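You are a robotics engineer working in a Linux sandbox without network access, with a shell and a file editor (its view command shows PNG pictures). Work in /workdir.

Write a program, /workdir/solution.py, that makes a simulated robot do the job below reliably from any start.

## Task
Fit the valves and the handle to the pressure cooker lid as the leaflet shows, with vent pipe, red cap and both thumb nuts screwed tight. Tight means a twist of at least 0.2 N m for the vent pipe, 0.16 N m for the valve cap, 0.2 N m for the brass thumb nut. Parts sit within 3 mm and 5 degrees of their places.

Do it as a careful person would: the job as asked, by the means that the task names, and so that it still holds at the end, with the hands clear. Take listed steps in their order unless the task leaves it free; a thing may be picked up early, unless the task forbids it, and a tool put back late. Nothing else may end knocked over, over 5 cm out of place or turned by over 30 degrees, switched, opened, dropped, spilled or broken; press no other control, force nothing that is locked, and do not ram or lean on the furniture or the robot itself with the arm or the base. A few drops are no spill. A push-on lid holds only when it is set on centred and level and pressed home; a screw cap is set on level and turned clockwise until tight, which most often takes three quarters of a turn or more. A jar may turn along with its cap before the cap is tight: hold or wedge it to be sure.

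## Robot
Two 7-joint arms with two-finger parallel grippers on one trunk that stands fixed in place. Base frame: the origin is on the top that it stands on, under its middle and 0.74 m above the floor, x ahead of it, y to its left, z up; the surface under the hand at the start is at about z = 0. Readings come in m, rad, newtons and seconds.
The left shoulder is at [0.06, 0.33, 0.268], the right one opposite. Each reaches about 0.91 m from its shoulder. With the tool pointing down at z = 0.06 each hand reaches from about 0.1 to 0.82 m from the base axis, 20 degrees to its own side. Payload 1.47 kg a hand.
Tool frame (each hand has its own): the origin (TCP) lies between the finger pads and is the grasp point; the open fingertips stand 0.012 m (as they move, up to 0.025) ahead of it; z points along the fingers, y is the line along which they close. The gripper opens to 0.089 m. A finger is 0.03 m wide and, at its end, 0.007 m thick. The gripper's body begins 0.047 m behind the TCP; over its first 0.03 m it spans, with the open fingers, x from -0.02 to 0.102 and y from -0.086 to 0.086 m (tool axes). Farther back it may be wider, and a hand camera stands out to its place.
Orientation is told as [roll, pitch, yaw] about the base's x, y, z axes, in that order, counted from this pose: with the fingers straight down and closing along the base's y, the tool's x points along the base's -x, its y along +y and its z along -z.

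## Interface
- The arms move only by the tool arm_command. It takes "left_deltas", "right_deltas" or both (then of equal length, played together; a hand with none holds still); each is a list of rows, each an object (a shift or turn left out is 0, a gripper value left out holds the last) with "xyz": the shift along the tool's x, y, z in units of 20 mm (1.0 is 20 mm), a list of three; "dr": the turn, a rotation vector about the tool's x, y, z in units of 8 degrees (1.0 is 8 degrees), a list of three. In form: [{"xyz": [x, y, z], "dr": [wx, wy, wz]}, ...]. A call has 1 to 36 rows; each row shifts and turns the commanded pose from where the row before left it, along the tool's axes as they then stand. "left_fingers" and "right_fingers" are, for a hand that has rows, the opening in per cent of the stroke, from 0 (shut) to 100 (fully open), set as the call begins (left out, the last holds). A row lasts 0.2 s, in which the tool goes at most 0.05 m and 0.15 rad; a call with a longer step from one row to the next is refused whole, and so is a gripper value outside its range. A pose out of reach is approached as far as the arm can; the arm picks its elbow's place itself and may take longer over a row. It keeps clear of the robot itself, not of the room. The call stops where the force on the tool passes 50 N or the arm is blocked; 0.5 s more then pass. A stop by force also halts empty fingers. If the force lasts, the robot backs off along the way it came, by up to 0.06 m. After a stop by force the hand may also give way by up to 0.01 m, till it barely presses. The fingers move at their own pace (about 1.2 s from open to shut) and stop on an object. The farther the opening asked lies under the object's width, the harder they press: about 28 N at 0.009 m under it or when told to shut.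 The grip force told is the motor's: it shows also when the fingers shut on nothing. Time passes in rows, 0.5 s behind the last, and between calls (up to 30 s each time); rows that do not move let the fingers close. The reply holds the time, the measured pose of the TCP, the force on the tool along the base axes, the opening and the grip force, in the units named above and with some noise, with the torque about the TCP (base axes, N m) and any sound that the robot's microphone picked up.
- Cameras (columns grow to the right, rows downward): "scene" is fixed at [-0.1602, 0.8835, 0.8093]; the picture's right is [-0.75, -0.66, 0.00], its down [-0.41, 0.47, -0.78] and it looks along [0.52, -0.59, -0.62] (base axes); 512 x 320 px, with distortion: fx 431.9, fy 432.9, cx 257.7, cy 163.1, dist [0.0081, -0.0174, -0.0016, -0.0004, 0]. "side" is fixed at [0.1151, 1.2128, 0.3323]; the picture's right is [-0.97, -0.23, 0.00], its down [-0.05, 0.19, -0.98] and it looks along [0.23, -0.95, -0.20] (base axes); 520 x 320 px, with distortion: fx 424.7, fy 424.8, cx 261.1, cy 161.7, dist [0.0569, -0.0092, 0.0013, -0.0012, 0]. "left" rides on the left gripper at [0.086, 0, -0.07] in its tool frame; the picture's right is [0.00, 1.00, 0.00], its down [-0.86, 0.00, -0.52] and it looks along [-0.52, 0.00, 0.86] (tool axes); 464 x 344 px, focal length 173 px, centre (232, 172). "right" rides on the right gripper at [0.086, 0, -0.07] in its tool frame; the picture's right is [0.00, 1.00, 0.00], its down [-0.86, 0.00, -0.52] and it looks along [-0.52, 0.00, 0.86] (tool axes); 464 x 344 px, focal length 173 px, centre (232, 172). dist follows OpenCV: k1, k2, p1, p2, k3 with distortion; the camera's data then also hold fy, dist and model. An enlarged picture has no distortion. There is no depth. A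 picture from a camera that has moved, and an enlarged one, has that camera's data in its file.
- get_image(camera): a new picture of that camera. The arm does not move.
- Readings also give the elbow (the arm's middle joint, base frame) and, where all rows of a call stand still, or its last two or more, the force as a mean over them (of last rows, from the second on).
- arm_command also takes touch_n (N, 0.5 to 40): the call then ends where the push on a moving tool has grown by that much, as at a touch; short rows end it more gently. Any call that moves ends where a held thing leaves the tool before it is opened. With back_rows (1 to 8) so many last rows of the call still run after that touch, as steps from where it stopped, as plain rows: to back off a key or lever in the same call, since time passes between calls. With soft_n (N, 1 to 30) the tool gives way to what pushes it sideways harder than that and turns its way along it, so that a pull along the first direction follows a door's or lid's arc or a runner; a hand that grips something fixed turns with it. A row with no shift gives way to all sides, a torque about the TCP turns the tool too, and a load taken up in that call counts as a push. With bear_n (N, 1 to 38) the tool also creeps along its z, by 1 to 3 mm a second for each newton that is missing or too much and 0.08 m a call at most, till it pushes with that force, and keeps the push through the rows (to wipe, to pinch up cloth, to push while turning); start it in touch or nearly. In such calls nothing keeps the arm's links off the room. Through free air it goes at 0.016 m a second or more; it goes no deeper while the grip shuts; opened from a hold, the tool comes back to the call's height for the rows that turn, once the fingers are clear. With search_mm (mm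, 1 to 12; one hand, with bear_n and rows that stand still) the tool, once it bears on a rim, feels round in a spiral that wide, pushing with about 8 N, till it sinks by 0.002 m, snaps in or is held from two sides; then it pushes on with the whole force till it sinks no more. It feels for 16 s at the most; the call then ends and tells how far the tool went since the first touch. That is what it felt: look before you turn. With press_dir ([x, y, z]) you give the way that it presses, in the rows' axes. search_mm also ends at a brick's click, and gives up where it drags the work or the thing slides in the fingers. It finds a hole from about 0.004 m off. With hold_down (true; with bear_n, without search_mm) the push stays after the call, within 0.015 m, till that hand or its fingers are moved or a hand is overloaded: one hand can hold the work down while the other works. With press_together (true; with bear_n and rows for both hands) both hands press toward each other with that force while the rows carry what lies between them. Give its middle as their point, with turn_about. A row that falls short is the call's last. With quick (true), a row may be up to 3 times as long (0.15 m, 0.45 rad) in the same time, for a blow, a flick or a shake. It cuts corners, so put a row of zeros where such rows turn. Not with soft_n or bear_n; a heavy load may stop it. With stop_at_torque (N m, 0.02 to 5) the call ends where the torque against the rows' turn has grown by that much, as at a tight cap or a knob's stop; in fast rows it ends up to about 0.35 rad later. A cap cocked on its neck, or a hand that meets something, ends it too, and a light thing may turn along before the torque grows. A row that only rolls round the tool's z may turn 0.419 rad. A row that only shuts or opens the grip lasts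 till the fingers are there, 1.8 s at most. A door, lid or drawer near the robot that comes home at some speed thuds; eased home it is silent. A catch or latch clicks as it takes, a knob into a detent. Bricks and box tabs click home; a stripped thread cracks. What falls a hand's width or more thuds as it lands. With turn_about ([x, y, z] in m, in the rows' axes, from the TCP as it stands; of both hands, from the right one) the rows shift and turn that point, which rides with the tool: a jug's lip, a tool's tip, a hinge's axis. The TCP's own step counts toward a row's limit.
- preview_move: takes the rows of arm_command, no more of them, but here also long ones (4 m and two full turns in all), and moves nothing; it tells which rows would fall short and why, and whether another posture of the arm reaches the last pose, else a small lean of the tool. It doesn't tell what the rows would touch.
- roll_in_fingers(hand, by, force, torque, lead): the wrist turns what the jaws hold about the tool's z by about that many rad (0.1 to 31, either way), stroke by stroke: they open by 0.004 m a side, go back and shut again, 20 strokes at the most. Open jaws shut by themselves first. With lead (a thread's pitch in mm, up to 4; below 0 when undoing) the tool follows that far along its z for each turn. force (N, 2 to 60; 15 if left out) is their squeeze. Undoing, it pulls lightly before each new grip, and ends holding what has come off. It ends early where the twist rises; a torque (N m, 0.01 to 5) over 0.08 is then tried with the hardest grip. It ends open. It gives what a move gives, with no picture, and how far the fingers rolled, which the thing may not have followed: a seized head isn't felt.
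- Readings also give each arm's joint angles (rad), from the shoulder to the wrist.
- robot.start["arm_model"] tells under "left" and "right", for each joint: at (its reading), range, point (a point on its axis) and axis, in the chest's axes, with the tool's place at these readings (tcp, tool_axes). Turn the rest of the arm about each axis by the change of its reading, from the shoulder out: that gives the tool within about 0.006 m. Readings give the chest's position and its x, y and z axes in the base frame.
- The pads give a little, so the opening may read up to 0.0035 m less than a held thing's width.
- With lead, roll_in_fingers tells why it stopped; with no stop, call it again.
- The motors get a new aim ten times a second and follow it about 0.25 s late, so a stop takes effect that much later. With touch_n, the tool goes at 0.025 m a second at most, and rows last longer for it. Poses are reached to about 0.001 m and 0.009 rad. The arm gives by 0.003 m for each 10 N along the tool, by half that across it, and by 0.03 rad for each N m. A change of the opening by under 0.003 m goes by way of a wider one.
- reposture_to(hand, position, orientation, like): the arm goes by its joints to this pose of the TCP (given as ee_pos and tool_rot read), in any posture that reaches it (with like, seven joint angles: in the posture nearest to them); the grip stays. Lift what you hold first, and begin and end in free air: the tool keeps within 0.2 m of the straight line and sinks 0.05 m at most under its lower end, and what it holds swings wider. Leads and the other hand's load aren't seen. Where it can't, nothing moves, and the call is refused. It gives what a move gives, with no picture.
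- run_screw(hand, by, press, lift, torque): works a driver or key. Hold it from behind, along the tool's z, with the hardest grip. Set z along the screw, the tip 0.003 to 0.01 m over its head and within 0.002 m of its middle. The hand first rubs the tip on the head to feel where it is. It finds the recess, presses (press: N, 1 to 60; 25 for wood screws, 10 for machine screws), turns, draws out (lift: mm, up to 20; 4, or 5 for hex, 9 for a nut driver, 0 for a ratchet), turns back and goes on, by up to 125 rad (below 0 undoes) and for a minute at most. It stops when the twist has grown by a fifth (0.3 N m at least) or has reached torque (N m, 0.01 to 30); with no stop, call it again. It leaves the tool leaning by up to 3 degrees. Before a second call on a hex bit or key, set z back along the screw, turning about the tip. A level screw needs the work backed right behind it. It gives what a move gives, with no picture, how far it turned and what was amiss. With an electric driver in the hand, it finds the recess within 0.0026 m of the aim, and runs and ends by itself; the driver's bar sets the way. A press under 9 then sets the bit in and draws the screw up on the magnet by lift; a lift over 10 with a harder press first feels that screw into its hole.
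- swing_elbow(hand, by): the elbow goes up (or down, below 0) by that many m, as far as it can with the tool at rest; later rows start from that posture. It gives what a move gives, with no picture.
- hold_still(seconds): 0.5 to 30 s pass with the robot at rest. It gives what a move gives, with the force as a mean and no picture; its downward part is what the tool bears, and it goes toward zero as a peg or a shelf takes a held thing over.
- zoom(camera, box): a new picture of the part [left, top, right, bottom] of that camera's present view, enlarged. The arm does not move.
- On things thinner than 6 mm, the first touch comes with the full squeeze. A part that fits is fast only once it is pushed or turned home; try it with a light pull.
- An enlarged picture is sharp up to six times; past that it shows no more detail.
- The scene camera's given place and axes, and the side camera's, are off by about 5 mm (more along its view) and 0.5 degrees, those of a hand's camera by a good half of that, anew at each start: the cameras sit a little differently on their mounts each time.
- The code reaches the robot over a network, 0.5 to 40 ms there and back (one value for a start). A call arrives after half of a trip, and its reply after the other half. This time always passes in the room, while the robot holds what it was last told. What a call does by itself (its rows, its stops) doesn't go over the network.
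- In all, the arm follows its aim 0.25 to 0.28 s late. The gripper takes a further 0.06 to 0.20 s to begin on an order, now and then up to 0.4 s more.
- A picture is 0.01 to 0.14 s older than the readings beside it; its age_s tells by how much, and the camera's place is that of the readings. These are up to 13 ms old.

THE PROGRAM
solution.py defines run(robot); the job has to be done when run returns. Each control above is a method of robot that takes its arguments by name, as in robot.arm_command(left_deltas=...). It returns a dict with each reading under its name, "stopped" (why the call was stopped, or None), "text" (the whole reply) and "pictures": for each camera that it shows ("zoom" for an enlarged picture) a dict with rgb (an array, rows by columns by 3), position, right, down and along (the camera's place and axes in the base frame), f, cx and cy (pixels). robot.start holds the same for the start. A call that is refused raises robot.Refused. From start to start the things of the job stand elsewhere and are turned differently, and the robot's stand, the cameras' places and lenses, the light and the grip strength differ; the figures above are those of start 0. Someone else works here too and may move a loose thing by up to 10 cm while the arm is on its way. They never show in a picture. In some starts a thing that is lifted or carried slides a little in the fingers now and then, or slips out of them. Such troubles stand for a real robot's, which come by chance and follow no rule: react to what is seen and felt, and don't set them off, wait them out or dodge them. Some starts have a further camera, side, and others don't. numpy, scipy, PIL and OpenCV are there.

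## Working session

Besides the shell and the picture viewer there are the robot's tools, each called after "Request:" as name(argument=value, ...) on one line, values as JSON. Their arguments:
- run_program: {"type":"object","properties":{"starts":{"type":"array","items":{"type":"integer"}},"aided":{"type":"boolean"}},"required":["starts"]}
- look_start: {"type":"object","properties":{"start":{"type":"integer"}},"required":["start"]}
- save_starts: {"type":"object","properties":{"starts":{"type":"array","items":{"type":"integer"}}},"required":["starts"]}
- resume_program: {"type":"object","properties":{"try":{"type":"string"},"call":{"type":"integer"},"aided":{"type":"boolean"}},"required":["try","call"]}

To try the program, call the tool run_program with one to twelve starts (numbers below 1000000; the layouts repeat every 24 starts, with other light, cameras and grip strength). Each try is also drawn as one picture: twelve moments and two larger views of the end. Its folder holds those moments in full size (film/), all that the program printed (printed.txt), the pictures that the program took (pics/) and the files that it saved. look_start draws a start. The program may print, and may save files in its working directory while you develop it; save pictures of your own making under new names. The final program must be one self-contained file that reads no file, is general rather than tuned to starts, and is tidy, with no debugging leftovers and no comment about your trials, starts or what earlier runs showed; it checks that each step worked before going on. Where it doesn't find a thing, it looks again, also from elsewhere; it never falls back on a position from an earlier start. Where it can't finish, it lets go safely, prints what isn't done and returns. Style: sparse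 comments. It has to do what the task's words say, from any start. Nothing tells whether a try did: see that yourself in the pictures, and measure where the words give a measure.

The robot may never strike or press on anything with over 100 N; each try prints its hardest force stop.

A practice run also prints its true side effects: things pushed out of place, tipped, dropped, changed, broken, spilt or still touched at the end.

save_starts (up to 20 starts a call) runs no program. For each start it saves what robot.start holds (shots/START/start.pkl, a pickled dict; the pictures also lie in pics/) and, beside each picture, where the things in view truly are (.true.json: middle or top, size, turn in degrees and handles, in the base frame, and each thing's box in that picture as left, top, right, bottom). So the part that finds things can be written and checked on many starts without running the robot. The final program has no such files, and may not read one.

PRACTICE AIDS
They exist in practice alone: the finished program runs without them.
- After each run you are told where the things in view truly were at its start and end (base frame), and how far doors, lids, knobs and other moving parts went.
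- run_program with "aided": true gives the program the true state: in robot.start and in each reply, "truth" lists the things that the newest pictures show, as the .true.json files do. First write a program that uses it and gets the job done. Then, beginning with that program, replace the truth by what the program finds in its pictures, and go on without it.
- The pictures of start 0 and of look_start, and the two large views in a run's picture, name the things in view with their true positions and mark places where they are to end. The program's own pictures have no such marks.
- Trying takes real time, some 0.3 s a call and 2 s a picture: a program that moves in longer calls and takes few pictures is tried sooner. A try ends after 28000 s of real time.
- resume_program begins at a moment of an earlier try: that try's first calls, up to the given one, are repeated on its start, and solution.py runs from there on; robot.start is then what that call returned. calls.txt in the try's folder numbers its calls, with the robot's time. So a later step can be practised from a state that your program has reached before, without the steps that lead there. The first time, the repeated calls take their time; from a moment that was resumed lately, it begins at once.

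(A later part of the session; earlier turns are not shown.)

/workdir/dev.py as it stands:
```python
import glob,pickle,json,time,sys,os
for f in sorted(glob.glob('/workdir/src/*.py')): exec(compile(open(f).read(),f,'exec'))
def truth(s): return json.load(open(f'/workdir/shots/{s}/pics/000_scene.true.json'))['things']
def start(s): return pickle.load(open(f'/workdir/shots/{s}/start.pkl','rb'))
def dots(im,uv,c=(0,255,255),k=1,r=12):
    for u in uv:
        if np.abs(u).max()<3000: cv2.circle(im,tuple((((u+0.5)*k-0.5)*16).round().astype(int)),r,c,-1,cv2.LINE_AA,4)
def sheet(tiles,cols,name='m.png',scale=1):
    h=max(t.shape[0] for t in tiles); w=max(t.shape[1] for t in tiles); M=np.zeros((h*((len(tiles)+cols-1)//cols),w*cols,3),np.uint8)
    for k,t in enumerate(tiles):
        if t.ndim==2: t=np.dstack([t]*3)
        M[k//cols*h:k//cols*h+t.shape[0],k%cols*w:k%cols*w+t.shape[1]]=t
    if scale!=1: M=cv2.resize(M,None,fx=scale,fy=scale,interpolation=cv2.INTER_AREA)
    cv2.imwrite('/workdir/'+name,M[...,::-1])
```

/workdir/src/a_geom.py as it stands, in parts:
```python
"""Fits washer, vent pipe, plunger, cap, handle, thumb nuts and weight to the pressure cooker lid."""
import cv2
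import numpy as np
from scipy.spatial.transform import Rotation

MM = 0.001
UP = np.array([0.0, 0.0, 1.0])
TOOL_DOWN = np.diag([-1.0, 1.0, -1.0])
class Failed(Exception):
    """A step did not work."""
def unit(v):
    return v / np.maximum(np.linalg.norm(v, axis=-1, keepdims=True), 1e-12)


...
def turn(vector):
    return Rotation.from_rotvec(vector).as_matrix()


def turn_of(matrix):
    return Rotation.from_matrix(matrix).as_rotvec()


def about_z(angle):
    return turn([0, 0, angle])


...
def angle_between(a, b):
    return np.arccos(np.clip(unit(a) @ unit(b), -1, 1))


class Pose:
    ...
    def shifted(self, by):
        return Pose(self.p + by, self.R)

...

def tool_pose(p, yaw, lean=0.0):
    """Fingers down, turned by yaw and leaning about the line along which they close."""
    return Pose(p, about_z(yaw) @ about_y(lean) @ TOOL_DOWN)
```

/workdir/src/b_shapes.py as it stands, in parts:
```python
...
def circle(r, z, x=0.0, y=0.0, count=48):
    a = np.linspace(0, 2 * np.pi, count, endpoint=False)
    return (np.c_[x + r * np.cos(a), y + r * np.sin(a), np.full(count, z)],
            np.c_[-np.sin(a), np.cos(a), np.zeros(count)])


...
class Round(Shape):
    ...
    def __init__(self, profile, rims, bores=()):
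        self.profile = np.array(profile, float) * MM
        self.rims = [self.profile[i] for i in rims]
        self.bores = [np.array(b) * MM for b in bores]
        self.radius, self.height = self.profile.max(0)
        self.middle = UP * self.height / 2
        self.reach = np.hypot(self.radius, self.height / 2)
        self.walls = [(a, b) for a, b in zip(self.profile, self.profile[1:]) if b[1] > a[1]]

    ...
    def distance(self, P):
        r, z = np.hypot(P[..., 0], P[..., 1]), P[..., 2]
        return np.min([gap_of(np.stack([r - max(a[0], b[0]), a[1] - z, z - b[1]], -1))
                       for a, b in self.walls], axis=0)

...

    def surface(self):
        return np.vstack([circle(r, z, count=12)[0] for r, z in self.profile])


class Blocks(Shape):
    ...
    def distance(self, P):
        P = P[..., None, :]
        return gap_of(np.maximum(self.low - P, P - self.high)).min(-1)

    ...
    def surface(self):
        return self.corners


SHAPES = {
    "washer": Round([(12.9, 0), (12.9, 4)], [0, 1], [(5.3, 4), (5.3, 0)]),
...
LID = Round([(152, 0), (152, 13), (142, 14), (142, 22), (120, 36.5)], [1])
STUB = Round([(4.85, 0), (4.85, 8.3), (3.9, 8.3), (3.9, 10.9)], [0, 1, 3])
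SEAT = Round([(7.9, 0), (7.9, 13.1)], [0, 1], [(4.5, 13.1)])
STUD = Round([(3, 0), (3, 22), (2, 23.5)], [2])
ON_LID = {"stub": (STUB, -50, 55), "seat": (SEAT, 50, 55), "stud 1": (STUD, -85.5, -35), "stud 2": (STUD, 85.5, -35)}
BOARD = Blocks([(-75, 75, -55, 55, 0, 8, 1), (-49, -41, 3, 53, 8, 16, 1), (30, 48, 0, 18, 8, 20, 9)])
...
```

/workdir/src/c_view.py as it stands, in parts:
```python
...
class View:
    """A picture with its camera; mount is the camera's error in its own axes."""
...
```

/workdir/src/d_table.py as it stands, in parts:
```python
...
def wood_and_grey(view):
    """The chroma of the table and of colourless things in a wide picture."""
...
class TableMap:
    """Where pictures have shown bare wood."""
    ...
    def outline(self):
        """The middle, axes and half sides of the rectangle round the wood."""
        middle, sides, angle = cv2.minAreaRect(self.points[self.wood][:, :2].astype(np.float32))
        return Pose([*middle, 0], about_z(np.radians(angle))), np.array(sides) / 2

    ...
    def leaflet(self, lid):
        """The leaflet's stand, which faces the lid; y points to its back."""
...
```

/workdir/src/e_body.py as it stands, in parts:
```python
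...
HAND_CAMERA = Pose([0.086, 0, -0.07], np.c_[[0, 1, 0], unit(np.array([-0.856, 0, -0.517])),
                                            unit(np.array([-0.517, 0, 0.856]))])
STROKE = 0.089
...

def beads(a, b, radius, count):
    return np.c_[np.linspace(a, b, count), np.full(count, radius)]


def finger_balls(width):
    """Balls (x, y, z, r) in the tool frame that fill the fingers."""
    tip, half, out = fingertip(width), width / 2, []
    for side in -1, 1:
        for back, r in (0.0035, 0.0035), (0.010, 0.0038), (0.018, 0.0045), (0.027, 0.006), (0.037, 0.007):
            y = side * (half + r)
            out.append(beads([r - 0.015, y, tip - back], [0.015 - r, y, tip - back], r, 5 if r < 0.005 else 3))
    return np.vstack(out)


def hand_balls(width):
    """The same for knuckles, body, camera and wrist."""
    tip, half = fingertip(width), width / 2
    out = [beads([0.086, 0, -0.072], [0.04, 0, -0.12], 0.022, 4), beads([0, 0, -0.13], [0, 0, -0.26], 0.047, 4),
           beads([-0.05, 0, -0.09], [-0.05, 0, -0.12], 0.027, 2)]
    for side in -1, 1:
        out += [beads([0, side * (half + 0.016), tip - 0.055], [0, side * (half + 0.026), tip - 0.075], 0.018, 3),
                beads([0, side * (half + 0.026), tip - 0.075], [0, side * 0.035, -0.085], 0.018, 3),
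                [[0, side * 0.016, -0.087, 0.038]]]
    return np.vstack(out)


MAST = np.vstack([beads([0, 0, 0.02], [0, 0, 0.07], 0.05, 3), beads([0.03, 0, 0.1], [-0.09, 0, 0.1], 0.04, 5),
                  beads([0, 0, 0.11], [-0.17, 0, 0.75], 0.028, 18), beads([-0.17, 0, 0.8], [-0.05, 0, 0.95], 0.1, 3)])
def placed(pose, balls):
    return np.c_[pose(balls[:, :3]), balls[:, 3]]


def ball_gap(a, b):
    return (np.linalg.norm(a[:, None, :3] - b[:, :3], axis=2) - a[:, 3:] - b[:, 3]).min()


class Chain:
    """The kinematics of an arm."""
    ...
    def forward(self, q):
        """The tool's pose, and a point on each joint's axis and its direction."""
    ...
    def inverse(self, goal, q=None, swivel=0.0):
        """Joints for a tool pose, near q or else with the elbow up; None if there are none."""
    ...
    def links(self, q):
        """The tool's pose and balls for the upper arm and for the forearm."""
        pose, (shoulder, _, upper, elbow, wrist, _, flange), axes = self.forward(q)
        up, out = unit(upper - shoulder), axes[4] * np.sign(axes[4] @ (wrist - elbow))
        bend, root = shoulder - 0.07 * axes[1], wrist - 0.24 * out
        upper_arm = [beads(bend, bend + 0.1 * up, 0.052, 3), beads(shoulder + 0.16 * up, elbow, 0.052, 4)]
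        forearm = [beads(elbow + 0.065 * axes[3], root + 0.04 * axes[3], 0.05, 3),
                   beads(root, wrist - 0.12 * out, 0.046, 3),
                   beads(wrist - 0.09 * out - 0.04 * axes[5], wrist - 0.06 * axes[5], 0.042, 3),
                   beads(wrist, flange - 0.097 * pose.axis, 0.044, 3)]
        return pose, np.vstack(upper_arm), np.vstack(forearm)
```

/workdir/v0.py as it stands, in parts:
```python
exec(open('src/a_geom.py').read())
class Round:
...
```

View /workdir/m.png

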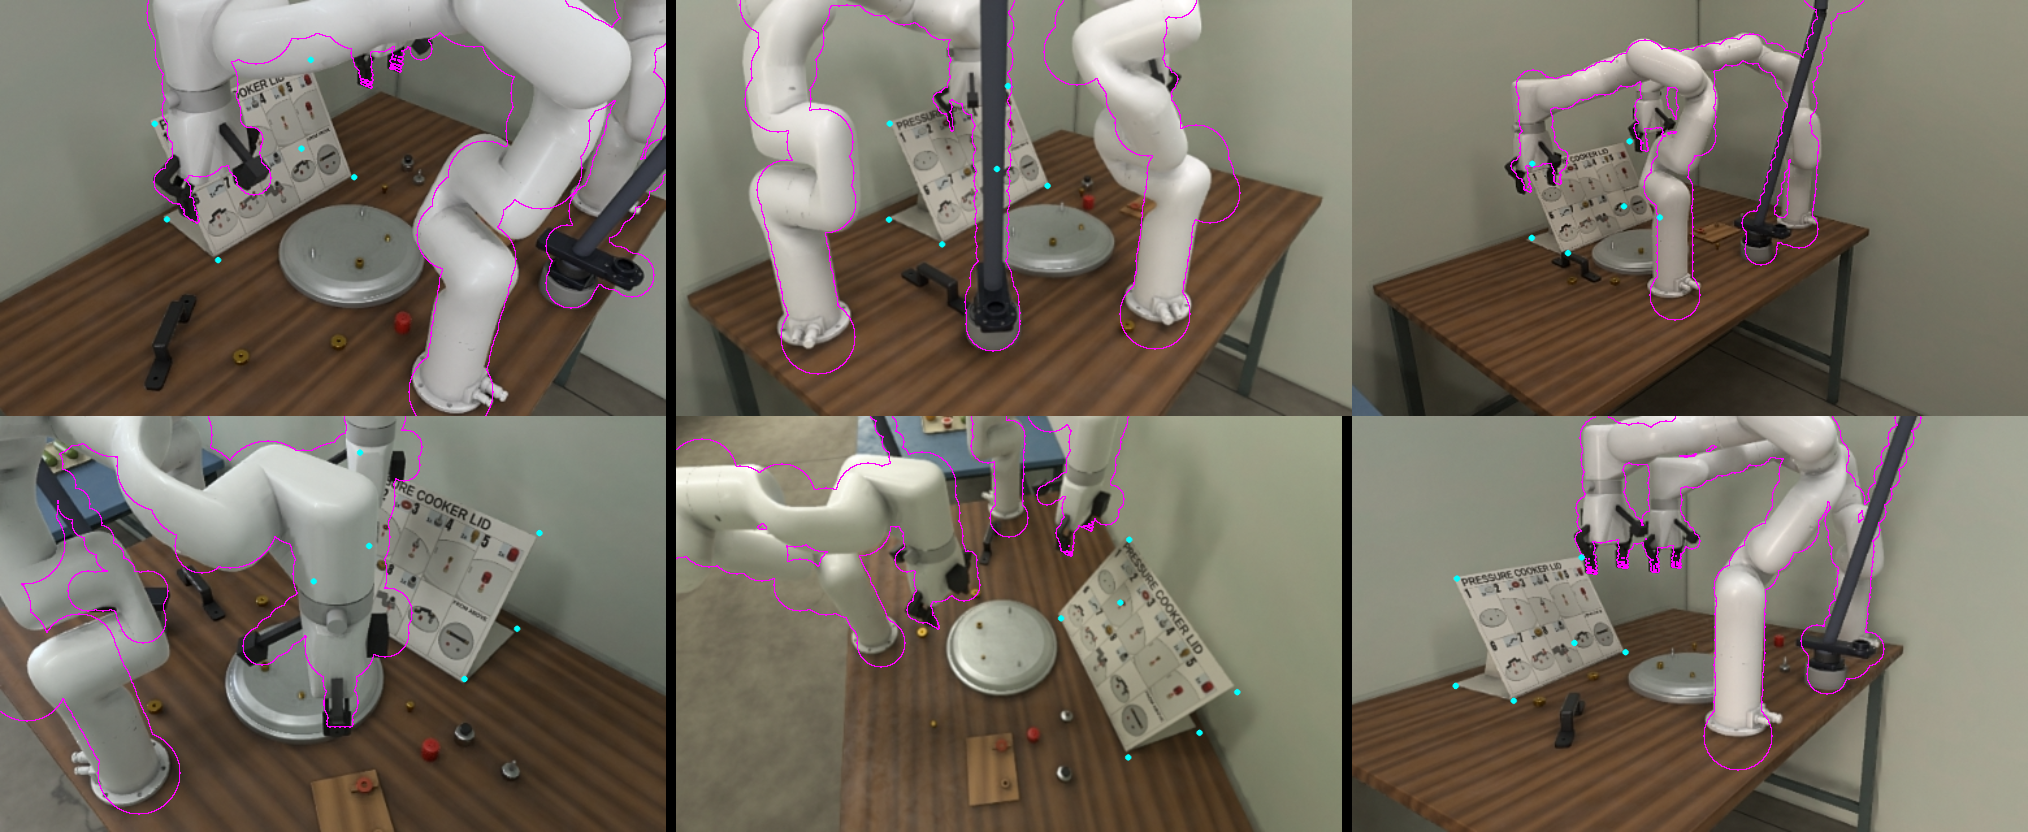

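```bash
cd /workdir; python3 - <<'E'
s=open('src/e_body.py').read()
s=s.replace("""        bend, root = shoulder - 0.07 * axes[1], wrist - 0.24 * out
""","""        axes = axes * np.sign(axes[0, 2])
        bend, root = shoulder + 0.07 * axes[1], wrist - 0.24 * out
""").replace("beads(elbow + 0.065 * axes[3], root + 0.04 * axes[3], 0.05, 3)","beads(elbow - 0.065 * axes[3], root - 0.04 * axes[3], 0.05, 3)")
s=s.replace('''def beads(a, b, radius, count):
    return np.c_[np.linspace(a, b, count), np.full(count, radius)]
''','''def beads(a, b, radius, count):
    a, b = np.array([*a, radius]), np.array([*b, radius])
    return a + np.arange(count)[:, None] / (count - 1) * (b - a)
''')
s=s.replace("def finger_balls(width):","@cache\ndef finger_balls(width):").replace("def hand_balls(width):","@cache\ndef hand_balls(width):")
s=s.replace("return (np.linalg.norm(a[:, None, :3] - b[:, :3], axis=2) - a[:, 3:] - b[:, 3]).min()","return (cdist(a[:, :3], b[:, :3]) - a[:, 3:] - b[:, 3]).min()")
open('src/e_body.py','w').write(s)
s=open('src/a_geom.py').read()
s=s.replace("import cv2\nimport numpy as np\n","from functools import cache\n\nimport cv2\nimport numpy as np\nfrom scipy.optimize import least_squares\nfrom scipy.spatial.distance import cdist\n")
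s=s.replace("    return Rotation.from_rotvec(vector).as_matrix()","    return cv2.Rodrigues(np.array(vector, float))[0]")
s=s.replace('''def tool_pose(''','''def aligning(a, b):
    """The shortest turn that takes direction a to direction b."""
    return turn(unit(np.cross(a, b)) * angle_between(a, b))


def tool_pose(''')
open('src/a_geom.py','w').write(s)
s=open('src/b_shapes.py').read()
s=s.replace('''SHAPES = {''','''class Assembly(Shape):
    """Shapes at their poses; only those in drawn count for the edges."""

    def __init__(self, members, drawn=None):
        self.members, self.drawn = members, drawn or members
        self.middle = np.mean([pose(shape.middle) for shape, pose in self.drawn], axis=0)
        self.reach = max(np.linalg.norm(pose(shape.middle) - self.middle) + shape.reach for shape, pose in members)

    def inside(self, P):
        return np.any([shape.inside(pose.inverse()(P)) for shape, pose in self.members], axis=0)

    def edges(self, eye):
        return [(pose(P), T @ pose.R.T) for shape, pose in self.drawn for P, T in shape.edges(pose.inverse()(eye))]


SHAPES = {''')
s=s.replace('''ON_LID = {"stub": (STUB, -50, 55), "seat": (SEAT, 50, 55), "stud 1": (STUD, -85.5, -35), "stud 2": (STUD, 85.5, -35)}''','''ON_LID = {name: (shape, Pose([x * MM, y * MM, LID.height])) for name, shape, x, y in [
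    ("stub", STUB, -50, 55), ("seat", SEAT, 50, 55), ("stud 1", STUD, -85.5, -35), ("stud 2", STUD, 85.5, -35)]}''')
s=s.replace('''    def surface(self):
        return np.vstack([circle(r, z, count=12)[0] for r, z in self.profile])

''','').replace('''    def surface(self):
        return self.corners

''','')
s=s.replace('''        self.walls = [(a, b) for''','''        self.corners = np.vstack([circle(r, z, count=12)[0] for r, z in self.profile])
        self.walls = [(a, b) for''')
open('src/b_shapes.py','w').write(s)
E
cat > src/f_room.py <<'E'

# ---------------------------------------------------------------- what stands where

class Thing:
    def __init__(self, kind, pose):
        self.kind, self.pose = kind, pose
        self.shape = BOARD if kind == "board" else SHAPES[kind]

    @property
    def middle(self):
        return self.pose(self.shape.middle)


class Room:
    LEAFLET = np.array([[x, y, z] for x in (-0.21, 0.21) for y, z in ((-0.097, 0), (0.097, 0), (0.05, 0.265))])

    def __init__(self):
        self.map = TableMap()
        self.table, self.half, self.walls = Pose(), np.ones(2), []
        self.lid = self.leaflet = None
        self.loose = []
        self.on_lid = dict(ON_LID)

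    def read_map(self):
        """Takes table, lid and leaflet from the map; tells whether they were plain to see."""
        if self.map.wood.sum() * self.map.CELL ** 2 < 0.1:
            return False
        self.table, self.half = self.map.outline()
        lid_rating, lid = self.map.lid()
        leaflet_rating, self.leaflet = self.map.leaflet(lid)
        self.lid = self.lid or Pose(lid)
        self.walls = []
        for k, side in (0, -1), (0, 1), (1, -1), (1, 1):
            normal = side * self.table.R[:, k]
            # Only the side that the leaflet faces is taken to be open.
            if normal @ self.leaflet.R[:, 1] > -0.7:
                edge = max(normal @ self.table.p + self.half[k], 0.06 * normal[0] + 0.33 * abs(normal[1]) + 0.07)
                self.walls.append((normal, edge + 0.05))
        return min(lid_rating, leaflet_rating) > 1.5

    def on_table(self, P, inset=0.0):
        return (np.abs(self.table.inverse()(P)[..., :2]) < self.half - inset).all(-1)

    def solids(self, skip=()):
        out = [(t.shape, t.pose) for t in self.loose if t not in skip]
        if self.lid:
            out += [(LID, self.lid)] + [(s, self.lid @ p) for name, (s, p) in self.on_lid.items() if name not in skip]
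        return out

    def gap_to_things(self, balls, skip=()):
        """The gap from balls to the table and all on it but the leaflet."""
        gap = (balls[:, 2] - balls[:, 3]).min()
        if gap < 0.16:
            for shape, pose in self.solids(skip):
                near = np.linalg.norm(balls[:, :3] - pose(shape.middle), axis=1) - balls[:, 3] < shape.reach + gap
                if near.any():
                    gap = min(gap, (shape.distance((balls[near, :3] - pose.p) @ pose.R) - balls[near, 3]).min())
        return gap

    def gap_to_leaflet(self, balls):
        if self.leaflet is None:
            return (balls[:, 2] - balls[:, 3]).min() - 0.19
        x, y, z = self.leaflet.inverse()(balls[:, :3]).T
        faces = np.c_[np.abs(x) - 0.21, -0.874 * (y + 0.097) + 0.485 * z, y - 0.097, z - 0.265]
        return (faces.max(1) - balls[:, 3]).min()

    def gap_to_walls(self, balls):
        return min([(offset - balls[:, :3] @ normal - balls[:, 3]).min() for normal, offset in self.walls] + [1.0])

    def level(self, spot):
        """The height of what a part would rest on there."""
        if np.linalg.norm((spot - self.lid.p)[:2]) < LID.radius:
            return LID.height
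        for board in (t for t in self.loose if t.kind == "board"):
            local = board.pose.inverse()(spot)[:2]
            under = ((local > BOARD.low[:, :2]) & (local < BOARD.high[:, :2])).all(1)
            if under.any():
                return BOARD.high[under, 2].max()
        return 0.0

E
cat > src/g_arm.py <<'E'

# ---------------------------------------------------------------- an arm

class Arm:
    def __init__(self, robot, side, room, readings):
        self.robot, self.side, self.room, self.readings = robot, side, room, readings
        chest = Pose(readings["chest position"], np.array(readings["chest axes"]).T)
        self.chain = Chain(readings["arm_model"][side], chest)
        self.other = None
        self.mount, self.calibrated = Pose(), False
        self.wood, self.grey = wood_and_grey(View(readings["pictures"][side]))
        self.load = None  # a Thing whose pose is in the tool frame

    def call(self, control, **arguments):
        reply = getattr(self.robot, control)(**arguments)
        self.readings.update(reply)
        note(self, control, arguments, reply)
        return reply

    @property
    def pose(self):
        R = Rotation.from_euler("xyz", self.readings[self.side + "_tool_rot"]).as_matrix()
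        return Pose(self.readings[self.side + "_ee_pos"], R @ TOOL_DOWN)

    @property
    def q(self):
        return np.array(self.readings[self.side + "_joint angles"])

    @property
    def width(self):
        return self.readings[self.side + "_gripper_width"]

    def command(self, rows, **options):
        return self.call("arm_command", **{self.side + "_deltas": rows}, **options)

    def move(self, goal, step=0.02, **options):
        """Goes in a straight line; tells why it stopped short, if it did."""
        start = self.pose
        shift, spin = goal.p - start.p, turn_of(start.R.T @ goal.R)
        count = int(np.clip(np.ceil(max(np.linalg.norm(shift) / step, np.linalg.norm(spin) / 0.1)), 1, 36))
        rows = [{"xyz": ((start.R @ turn(spin * k / count)).T @ shift / count / 0.02).tolist(),
                 "dr": (spin / count / np.radians(8)).tolist()} for k in range(count)]
        return self.command(rows, **options)["stopped"]

    def settle(self, goal, point=(0, 0, 0), within=0.5 * MM, tries=4):
        """Corrects until a point of the tool, seen from above, is where goal has it."""
        points = np.atleast_2d(point)
        for attempt in range(tries):
            error = self.pose(points) - goal(points)
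            if np.linalg.norm(error[:, :2], axis=1).max() < within and np.abs(error[:, 2]).max() < 1.2 * MM:
                return
            gain = 1 if attempt == 0 else 0.7
            now = self.pose
            self.move(Pose(now.p + gain * (goal.p - now.p), turn(gain * turn_of(goal.R @ now.R.T)) @ now.R))

    def fingers(self, width):
        self.command([{}], **{self.side + "_fingers": float(np.clip(100 * width / STROKE, 0, 100))})

    def rest(self):
        self.call("hold_still", seconds=0.5)

    def look(self, at=None, radius=0.0):
        """A picture from the hand, enlarged round a point if one is given."""
        if at is None:
            return View(self.call("get_image", camera=self.side)["pictures"][self.side], self.mount)
        x, y, z = (self.pose @ HAND_CAMERA @ self.mount).inverse()(at)
        z = max(z, 0.02)
        half = np.array([1.35, 1]) * np.clip(173 * radius * np.linalg.norm([x, y, z]) / z ** 2, 29, 171)
        middle = np.clip([232 + 173 * x / z, 172 + 173 * y / z], half, [464, 344] - half)
        box = np.r_[middle - half, middle + half].round().astype(int).tolist()
        return View(self.call("zoom", camera=self.side, box=box)["pictures"]["zoom"], self.mount)

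    def balls(self, q=None, width=None):
        pose, upper, fore = self.chain.links(self.q if q is None else q)
        width = round(self.width if width is None else width, 3)
        return np.vstack([upper, fore, placed(pose, hand_balls(width)), placed(pose, finger_balls(width)[::4])])

    def room_for_hand(self, pose, width, skip=()):
        """Spare clearance of the hand alone at a pose."""
        hand, fingers = (placed(pose, f(round(width, 3))) for f in (hand_balls, finger_balls))
        both = np.vstack([hand, fingers])
        fixed = np.vstack([MAST, self.chain.column, self.other.chain.column])
        return min(self.room.gap_to_things(fingers, skip), self.room.gap_to_things(hand, skip) - 0.004,
                   self.room.gap_to_leaflet(both) - 0.02, self.room.gap_to_walls(both), ball_gap(both, fixed) - 0.003)

    def room_for_links(self, q):
        """Spare clearance of the links from all but the other arm's moving links."""
        pose, upper, fore = self.chain.links(q)
        links = np.vstack([upper[3:], fore])
        hand = placed(pose, hand_balls(0.05))
        return min(self.room.gap_to_walls(links), self.room.gap_to_leaflet(links) - 0.025,
                   (links[:, 2] - links[:, 3]).min() - 0.1,
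                   ball_gap(links, np.vstack([MAST, self.other.chain.column])) - 0.005,
                   ball_gap(fore[6:], self.chain.column), ball_gap(hand, np.vstack([upper, fore[:6]])))

    def room_in_transit(self, q, others):
        pose = self.chain.forward(q)[0]
        tips = placed(pose, finger_balls(round(self.width, 3))[::4])
        if self.load:
            tips = np.vstack([tips, np.c_[(pose @ self.load.pose)(self.load.shape.corners),
                                          np.zeros(len(self.load.shape.corners))]])
        gap = min(self.room_for_links(q), self.room_for_hand(pose, self.width), self.room.gap_to_things(tips) - 0.02,
                  self.room.gap_to_leaflet(tips) - 0.03,
                  ball_gap(tips, np.vstack([MAST, self.chain.column, self.other.chain.column])) - 0.005)
        return gap if others is None else min(gap, ball_gap(self.balls(q), others) - 0.02)

    def postures(self, poses):
        """Joints for poses that follow each other in short straight moves, and what they cost; or None."""
        for swivel in 0, 0.5, -0.5:
            q, found, gap = None, [], 1.0
            for pose in poses:
                q = self.chain.inverse(pose, q, swivel)
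                if q is None or abs(q[6]) > 2.65 or (found and np.abs(q - found[-1]).max() > 1.8):
                    return None
                found.append(q)
                gap = min(gap, self.room_for_links(q))
                if gap < 0:
                    break
            else:
                q = np.array(found)
                cost = (0.08 * (q[:, 6] ** 2).max() + 3 * max(0, q[:, 3].max() - 2.6) + 2 * max(0, 0.7 - q[:, 3].min())
                        + 10 * max(0, 0.05 - gap) + abs(swivel))
                return found, cost
        return None

    @staticmethod
    def between(a, b):
        return np.linspace(a, b, 2 + int(np.abs((b - a) * [1, 1, 1, 1, 0.6, 0.6, 0.3]).max() / 0.04))

    def route(self, goal, others=None):
        """Postures that lead to goal in clear joint moves."""
        start = self.q
        floor = min(0, self.room_in_transit(start, others), self.room_in_transit(goal, others)) - 0.002

        def clear(path):
            steps = np.vstack([self.between(a, b) for a, b in zip([start] + path, path)])
            return all(self.room_in_transit(q, others) >= floor for q in np.vstack([steps[::5], steps]))

        def raised(q, height):
            pose = self.chain.forward(q)[0]
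            inward = unit((self.chain.shoulder - pose.p) * [1, 1, 0])
            for pull in 0, 0.05, 0.1:
                higher = self.chain.inverse(pose.shifted(UP * max(0, height - pose.p[2]) + pull * inward), q)
                if higher is not None:
                    return higher
            return q

        if clear([goal]):
            return [goal]
        for height in 0.17, 0.25, 0.34, 0.42:
            a, b = raised(start, height), raised(goal, height)
            for path in [a, goal], [b, goal], [a, b, goal]:
                if clear(path):
                    return path
        random = np.random.default_rng(0)
        for _ in range(300):
            a, b = (raised(q, random.uniform(0.1, 0.4)) for q in (start, goal))
            via = a + random.uniform(0, 1, 7) * (b - a) + random.normal(0, 0.3, 7) * [1, 1, 0.5, 1, 0.3, 0, 1]
            via[5] += (via[1] - a[1]) + (via[3] - a[3]) - (via[5] - a[5])
            if (via > self.chain.range[:, 0] + 0.1).all() and (via < self.chain.range[:, 1] - 0.1).all():
                if self.room_in_transit(via, others) >= floor and clear([a, via, b, goal]):
                    return [a, via, b, goal]
        raise Failed(f"no clear way for the {self.side} arm")

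    def follow(self, path, last=None):
        for goal in path:
            start = self.q
            if np.abs(goal - start).max() < 0.004:
                continue
            trace = np.array([self.chain.forward(q)[0].p for q in np.linspace(start, goal, 9)])
            legs = int(np.ceil(np.linalg.norm(np.diff(trace, axis=0), axis=1).sum() / 0.35 + 1e-6))
            for k, q in enumerate(np.linspace(start, goal, legs + 1)[1:], 1):
                pose = last if last and goal is path[-1] and k == legs else self.chain.forward(q)[0]
                turns = Rotation.from_matrix(pose.R @ TOOL_DOWN).as_euler("xyz")
                try:
                    reply = self.call("reposture_to", hand=self.side, position=pose.p.tolist(),
                                      orientation=turns.tolist(), like=q.tolist())
                except self.robot.Refused as refusal:
                    raise Failed(f"the {self.side} arm can't go there: {refusal}")
                if reply["stopped"]:
                    raise Failed(reply["stopped"])

    def travel(self, pose, q, then=()):
        """Goes to a pose through free air, with the other arm out of the way of that and of the postures then."""
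        path = self.route(q)
        swept = [p for a, b in zip([self.q] + path, path) for p in self.between(a, b)[::2]]
        self.other.make_way(np.vstack([self.balls(p) for p in swept + [q] + list(then)]))
        self.follow(path, pose)

    def make_way(self, balls):
        if ball_gap(self.balls(), balls) > 0.045:
            return
        rated = []
        for azimuth in np.radians(np.arange(-150, 151, 15)):
            for radius, height in (0.3, 0.36), (0.42, 0.36), (0.3, 0.2), (0.42, 0.2):
                spot = self.chain.shoulder * [1, 1, 0] + about_z(azimuth) @ [radius, 0, height]
                q = self.chain.inverse(tool_pose(spot, azimuth + np.pi))
                if q is not None and self.room_in_transit(q, None) > 0.01:
                    q[6] = np.clip(self.q[6], -1.6, 1.6)
                    gap = ball_gap(self.balls(q), balls)
                    if gap > 0.005 and self.room_in_transit(q, None) > 0:
                        rated.append((min(gap, 0.2) - 0.01 * np.abs(q - self.q).max(), q))
        for _, q in sorted(rated, key=lambda r: -r[0])[:5]:
            try:
                return self.follow(self.route(q, self.other.balls()))
            except Failed:
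                continue
        if ball_gap(self.balls(), balls) < 0.005:
            raise Failed(f"the {self.side} arm can't make way")

E
```

```text
(no output)
```

```bash
cd /workdir; ls; wc -l src/*.py; cat dev.py
```

```text
base.py
dev.py
fix2.pkl
kin.py
m.png
m2.png
meas.py
meas2.py
meas3.py
mont.py
pics
runs
sh.pkl
shots
show.py
solution.py
src
start0
t.py
t1.py
v0.py
   80 src/a_geom.py
  145 src/b_shapes.py
  143 src/c_view.py
   84 src/d_table.py
  117 src/e_body.py
   80 src/f_room.py
  210 src/g_arm.py
  859 total
import glob,pickle,json,time,sys,os
for f in sorted(glob.glob('/workdir/src/*.py')): exec(compile(open(f).read(),f,'exec'))
def truth(s): return json.load(open(f'/workdir/shots/{s}/pics/000_scene.true.json'))['things']
def start(s): return pickle.load(open(f'/workdir/shots/{s}/start.pkl','rb'))
def dots(im,uv,c=(0,255,255),k=1,r=12):
    for u in uv:
        if np.abs(u).max()<3000: cv2.circle(im,tuple((((u+0.5)*k-0.5)*16).round().astype(int)),r,c,-1,cv2.LINE_AA,4)
def sheet(tiles,cols,name='m.png',scale=1):
    h=max(t.shape[0] for t in tiles); w=max(t.shape[1] for t in tiles); M=np.zeros((h*((len(tiles)+cols-1)//cols),w*cols,3),np.uint8)
    for k,t in enumerate(tiles):
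        if t.ndim==2: t=np.dstack([t]*3)
        M[k//cols*h:k//cols*h+t.shape[0],k%cols*w:k%cols*w+t.shape[1]]=t
    if scale!=1: M=cv2.resize(M,None,fx=scale,fy=scale,interpolation=cv2.INTER_AREA)
    cv2.imwrite('/workdir/'+name,M[...,::-1])
```

```bash
cd /workdir; cat src/a_geom.py src/b_shapes.py
```

```text
"""Fits washer, vent pipe, plunger, cap, handle, thumb nuts and weight to the pressure cooker lid."""
from functools import cache

import cv2
import numpy as np
from scipy.optimize import least_squares
from scipy.spatial.distance import cdist
from scipy.spatial.transform import Rotation

MM = 0.001
UP = np.array([0.0, 0.0, 1.0])
TOOL_DOWN = np.diag([-1.0, 1.0, -1.0])


class Failed(Exception):
    """A step did not work."""


def unit(v):
    return v / np.maximum(np.linalg.norm(v, axis=-1, keepdims=True), 1e-12)


def wrap(angle):
    return (angle + np.pi) % (2 * np.pi) - np.pi


def turn(vector):
    return cv2.Rodrigues(np.array(vector, float))[0]


def turn_of(matrix):
    return Rotation.from_matrix(matrix).as_rotvec()


def about_z(angle):
    return turn([0, 0, angle])


def about_y(angle):
    return turn([0, angle, 0])


def heading(v):
    return np.arctan2(v[1], v[0])


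def angle_between(a, b):
    return np.arccos(np.clip(unit(a) @ unit(b), -1, 1))


class Pose:
    def __init__(self, p=(0, 0, 0), R=np.eye(3)):
        self.p, self.R = np.array(p, float), np.array(R, float)

    def __matmul__(self, other):
        return Pose(self(other.p), self.R @ other.R)

    def __call__(self, points):
        return np.asarray(points) @ self.R.T + self.p

    def inverse(self):
        return Pose(-self.R.T @ self.p, self.R.T)

    def shifted(self, by):
        return Pose(self.p + by, self.R)

    @property
    def axis(self):
        return self.R[:, 2]


def aligning(a, b):
    """The shortest turn that takes direction a to direction b."""
    return turn(unit(np.cross(a, b)) * angle_between(a, b))


def tool_pose(p, yaw, lean=0.0):
    """Fingers down, turned by yaw and leaning about the line along which they close."""
    return Pose(p, about_z(yaw) @ about_y(lean) @ TOOL_DOWN)


# ---------------------------------------------------------------- shapes (sizes in mm)

def circle(r, z, x=0.0, y=0.0, count=48):
    a = np.linspace(0, 2 * np.pi, count, endpoint=False)
    return (np.c_[x + r * np.cos(a), y + r * np.sin(a), np.full(count, z)],
            np.c_[-np.sin(a), np.cos(a), np.zeros(count)])


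def line(a, b, spacing):
    count = max(2, int(np.linalg.norm(b - a) / spacing))
    t = (np.arange(count)[:, None] + 0.5) / count
    return a + t * (b - a), np.tile(unit(b - a), (count, 1))


def gap_of(excess):
    """Signed distance to a solid from how far a point lies beyond each of its faces."""
    return np.linalg.norm(np.maximum(excess, 0), axis=-1) + np.minimum(excess.max(-1), 0)


class Shape:
    def contour(self, eye):
        """Points and tangents of the edges that show from eye."""
        P, T = (np.vstack(x) for x in zip(*self.edges(eye)))
        steps = np.geomspace(0.5 * MM, 2 * self.reach, 24)[:, None, None]
        shown = ~self.inside(P + steps * unit(eye - P)).any(0)
        return P[shown], T[shown]

    def inside(self, P):
        return self.distance(P) < -0.1 * MM


class Round(Shape):
    """A turned part: (radius, height) from foot to top, which of these show as rims, and its bores."""

    def __init__(self, profile, rims, bores=()):
        self.profile = np.array(profile, float) * MM
        self.rims = [self.profile[i] for i in rims]
        self.bores = [np.array(b) * MM for b in bores]
        self.radius, self.height = self.profile.max(0)
        self.middle = UP * self.height / 2
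        self.reach = np.hypot(self.radius, self.height / 2)
        self.corners = np.vstack([circle(r, z, count=12)[0] for r, z in self.profile])
        self.walls = [(a, b) for a, b in zip(self.profile, self.profile[1:]) if b[1] > a[1]]

    def inside(self, P):
        r = np.interp(P[..., 2], self.profile[:, 1], self.profile[:, 0])
        return (np.abs(P[..., 2] - self.height / 2) < self.height / 2 - 0.1 * MM) & (
            np.hypot(P[..., 0], P[..., 1]) < r - 0.1 * MM)

    def distance(self, P):
        r, z = np.hypot(P[..., 0], P[..., 1]), P[..., 2]
        return np.min([gap_of(np.stack([r - max(a[0], b[0]), a[1] - z, z - b[1]], -1))
                       for a, b in self.walls], axis=0)

    def edges(self, eye):
        spacing = self.radius / 8
        rims = self.rims + [(r, z) for r, z in self.bores if (eye[2] > z) == (z > 0)]
        out = [circle(r, z, count=max(10, int(2 * np.pi * r / spacing))) for r, z in rims]
        for (r0, z0), (r1, z1) in self.walls:
            c = (r0 + (r1 - r0) / (z1 - z0) * (eye[2] - z0)) / (np.hypot(*eye[:2]) + 1e-9)
            if z1 - z0 > 3.5 * MM and abs(c) < 1:
                for a in heading(eye) + np.arccos(c) * np.array([-1, 1]):
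                    d = np.array([np.cos(a), np.sin(a), 0])
                    out.append(line(r0 * d + z0 * UP, r1 * d + z1 * UP, spacing))
        return out

    def lowest(self, R):
        return (self.profile[:, 1] * R[2, 2] - self.profile[:, 0] * np.hypot(*R[2, :2])).min()


class Blocks(Shape):
    """A part made of boxes (x0, x1, y0, y1, z0, z1, rounding of the corners) and its holes (r, z, x, y)."""

    def __init__(self, boxes, holes=()):
        boxes = np.array(boxes, float) * MM
        self.low, self.high, self.rounding = boxes[:, 0:6:2], boxes[:, 1:6:2], boxes[:, 6]
        self.holes = [np.array(h) * MM for h in holes]
        self.middle = (self.low.min(0) + self.high.max(0)) / 2
        self.height = self.high[:, 2].max()
        self.reach = np.linalg.norm(self.high.max(0) - self.middle)
        self.corners = np.array([np.where([i & 1, i & 2, i & 4], b, a)
                                 for a, b in zip(self.low, self.high) for i in range(8)])

    def distance(self, P):
        P = P[..., None, :]
        return gap_of(np.maximum(self.low - P, P - self.high)).min(-1)

    def edges(self, eye):
        out = [circle(*hole, count=20) for hole in self.holes if (eye[2] > hole[1]) == (hole[1] > 0)]
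        for low, high, rounding in zip(self.low, self.high, self.rounding):
            for k, i, j in (0, 1, 2), (1, 2, 0), (2, 0, 1):
                for si, sj in (0, 0), (0, 1), (1, 0), (1, 1):
                    a, b = low.copy(), high.copy()
                    a[i] = b[i] = (low, high)[si][i]
                    a[j] = b[j] = (low, high)[sj][j]
                    a[k], b[k] = a[k] + rounding, b[k] - rounding
                    outline = ((eye[i] > a[i]) == si) != ((eye[j] > a[j]) == sj)
                    if outline and b[k] - a[k] > 5 * MM:
                        P, T = line(a, b, self.reach / 35)
                        alone = (gap_of(np.maximum(self.low - P[:, None], P[:, None] - self.high)) < 1e-4).sum(1) < 2
                        out.append((P[alone], T[alone]))
        return out

    def lowest(self, R):
        return (self.corners @ R[2]).min()


class Assembly(Shape):
    """Shapes at their poses; only those in drawn count for the edges."""

    def __init__(self, members, drawn=None):
        self.members, self.drawn = members, drawn or members
        self.middle = np.mean([pose(shape.middle) for shape, pose in self.drawn], axis=0)
        self.reach = max(np.linalg.norm(pose(shape.middle) - self.middle) + shape.reach for shape, pose in members)

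    def inside(self, P):
        return np.any([shape.inside(pose.inverse()(P)) for shape, pose in self.members], axis=0)

    def edges(self, eye):
        return [(pose(P), T @ pose.R.T) for shape, pose in self.drawn for P, T in shape.edges(pose.inverse()(eye))]


SHAPES = {
    "washer": Round([(12.9, 0), (12.9, 4)], [0, 1], [(5.3, 4), (5.3, 0)]),
    "vent pipe": Round([(13.3, 0), (13.3, 14), (3.55, 14.6), (3.55, 35), (1.8, 39.3)], [0, 1, 2, 4], [(5, 0)]),
    "plunger": Round([(3.9, 0), (3.9, 11.5), (6.4, 11.5), (6.4, 21), (5.1, 22.7)], [0, 2, 3, 4]),
    "cap": Round([(13.8, 0), (13.8, 26), (13.4, 29.2), (5, 31)], [0, 1, 2], [(8.5, 0)]),
    "handle": Blocks([(41, 104, -15, 15, 0, 6, 7), (-104, -41, -15, 15, 0, 6, 7),
                      (41, 50, -11, 11, 6, 39, 2), (-50, -41, -11, 11, 6, 39, 2),
                      (-50, 50, -11.2, 11.2, 39, 49.2, 4)],
                     [(4, z, x, 0) for x in (-85.5, 85.5) for z in (0, 6)]),
    "nut": Round([(12.7, 0), (12.7, 15)], [0, 1], [(3.6, 15), (3.6, 0)]),
    "weight": Round([(16, 0), (16, 19), (15.8, 21.4), (7.3, 21.4), (10.7, 34), (8.9, 37.3)],
                    [0, 2, 3, 4, 5], [(4, 0)]),
}
LID = Round([(152, 0), (152, 13), (142, 14), (142, 22), (120, 36.5)], [1])
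STUB = Round([(4.85, 0), (4.85, 8.3), (3.9, 8.3), (3.9, 10.9)], [0, 1, 3])
SEAT = Round([(7.9, 0), (7.9, 13.1)], [0, 1], [(4.5, 13.1)])
STUD = Round([(3, 0), (3, 22), (2, 23.5)], [2])
ON_LID = {name: (shape, Pose([x * MM, y * MM, LID.height])) for name, shape, x, y in [
    ("stub", STUB, -50, 55), ("seat", SEAT, 50, 55), ("stud 1", STUD, -85.5, -35), ("stud 2", STUD, 85.5, -35)]}
BOARD = Blocks([(-75, 75, -55, 55, 0, 8, 1), (-49, -41, 3, 53, 8, 16, 1), (30, 48, 0, 18, 8, 20, 9)])
WASHER_ON_BOARD = np.array([-45, 28, 16]) * MM
```

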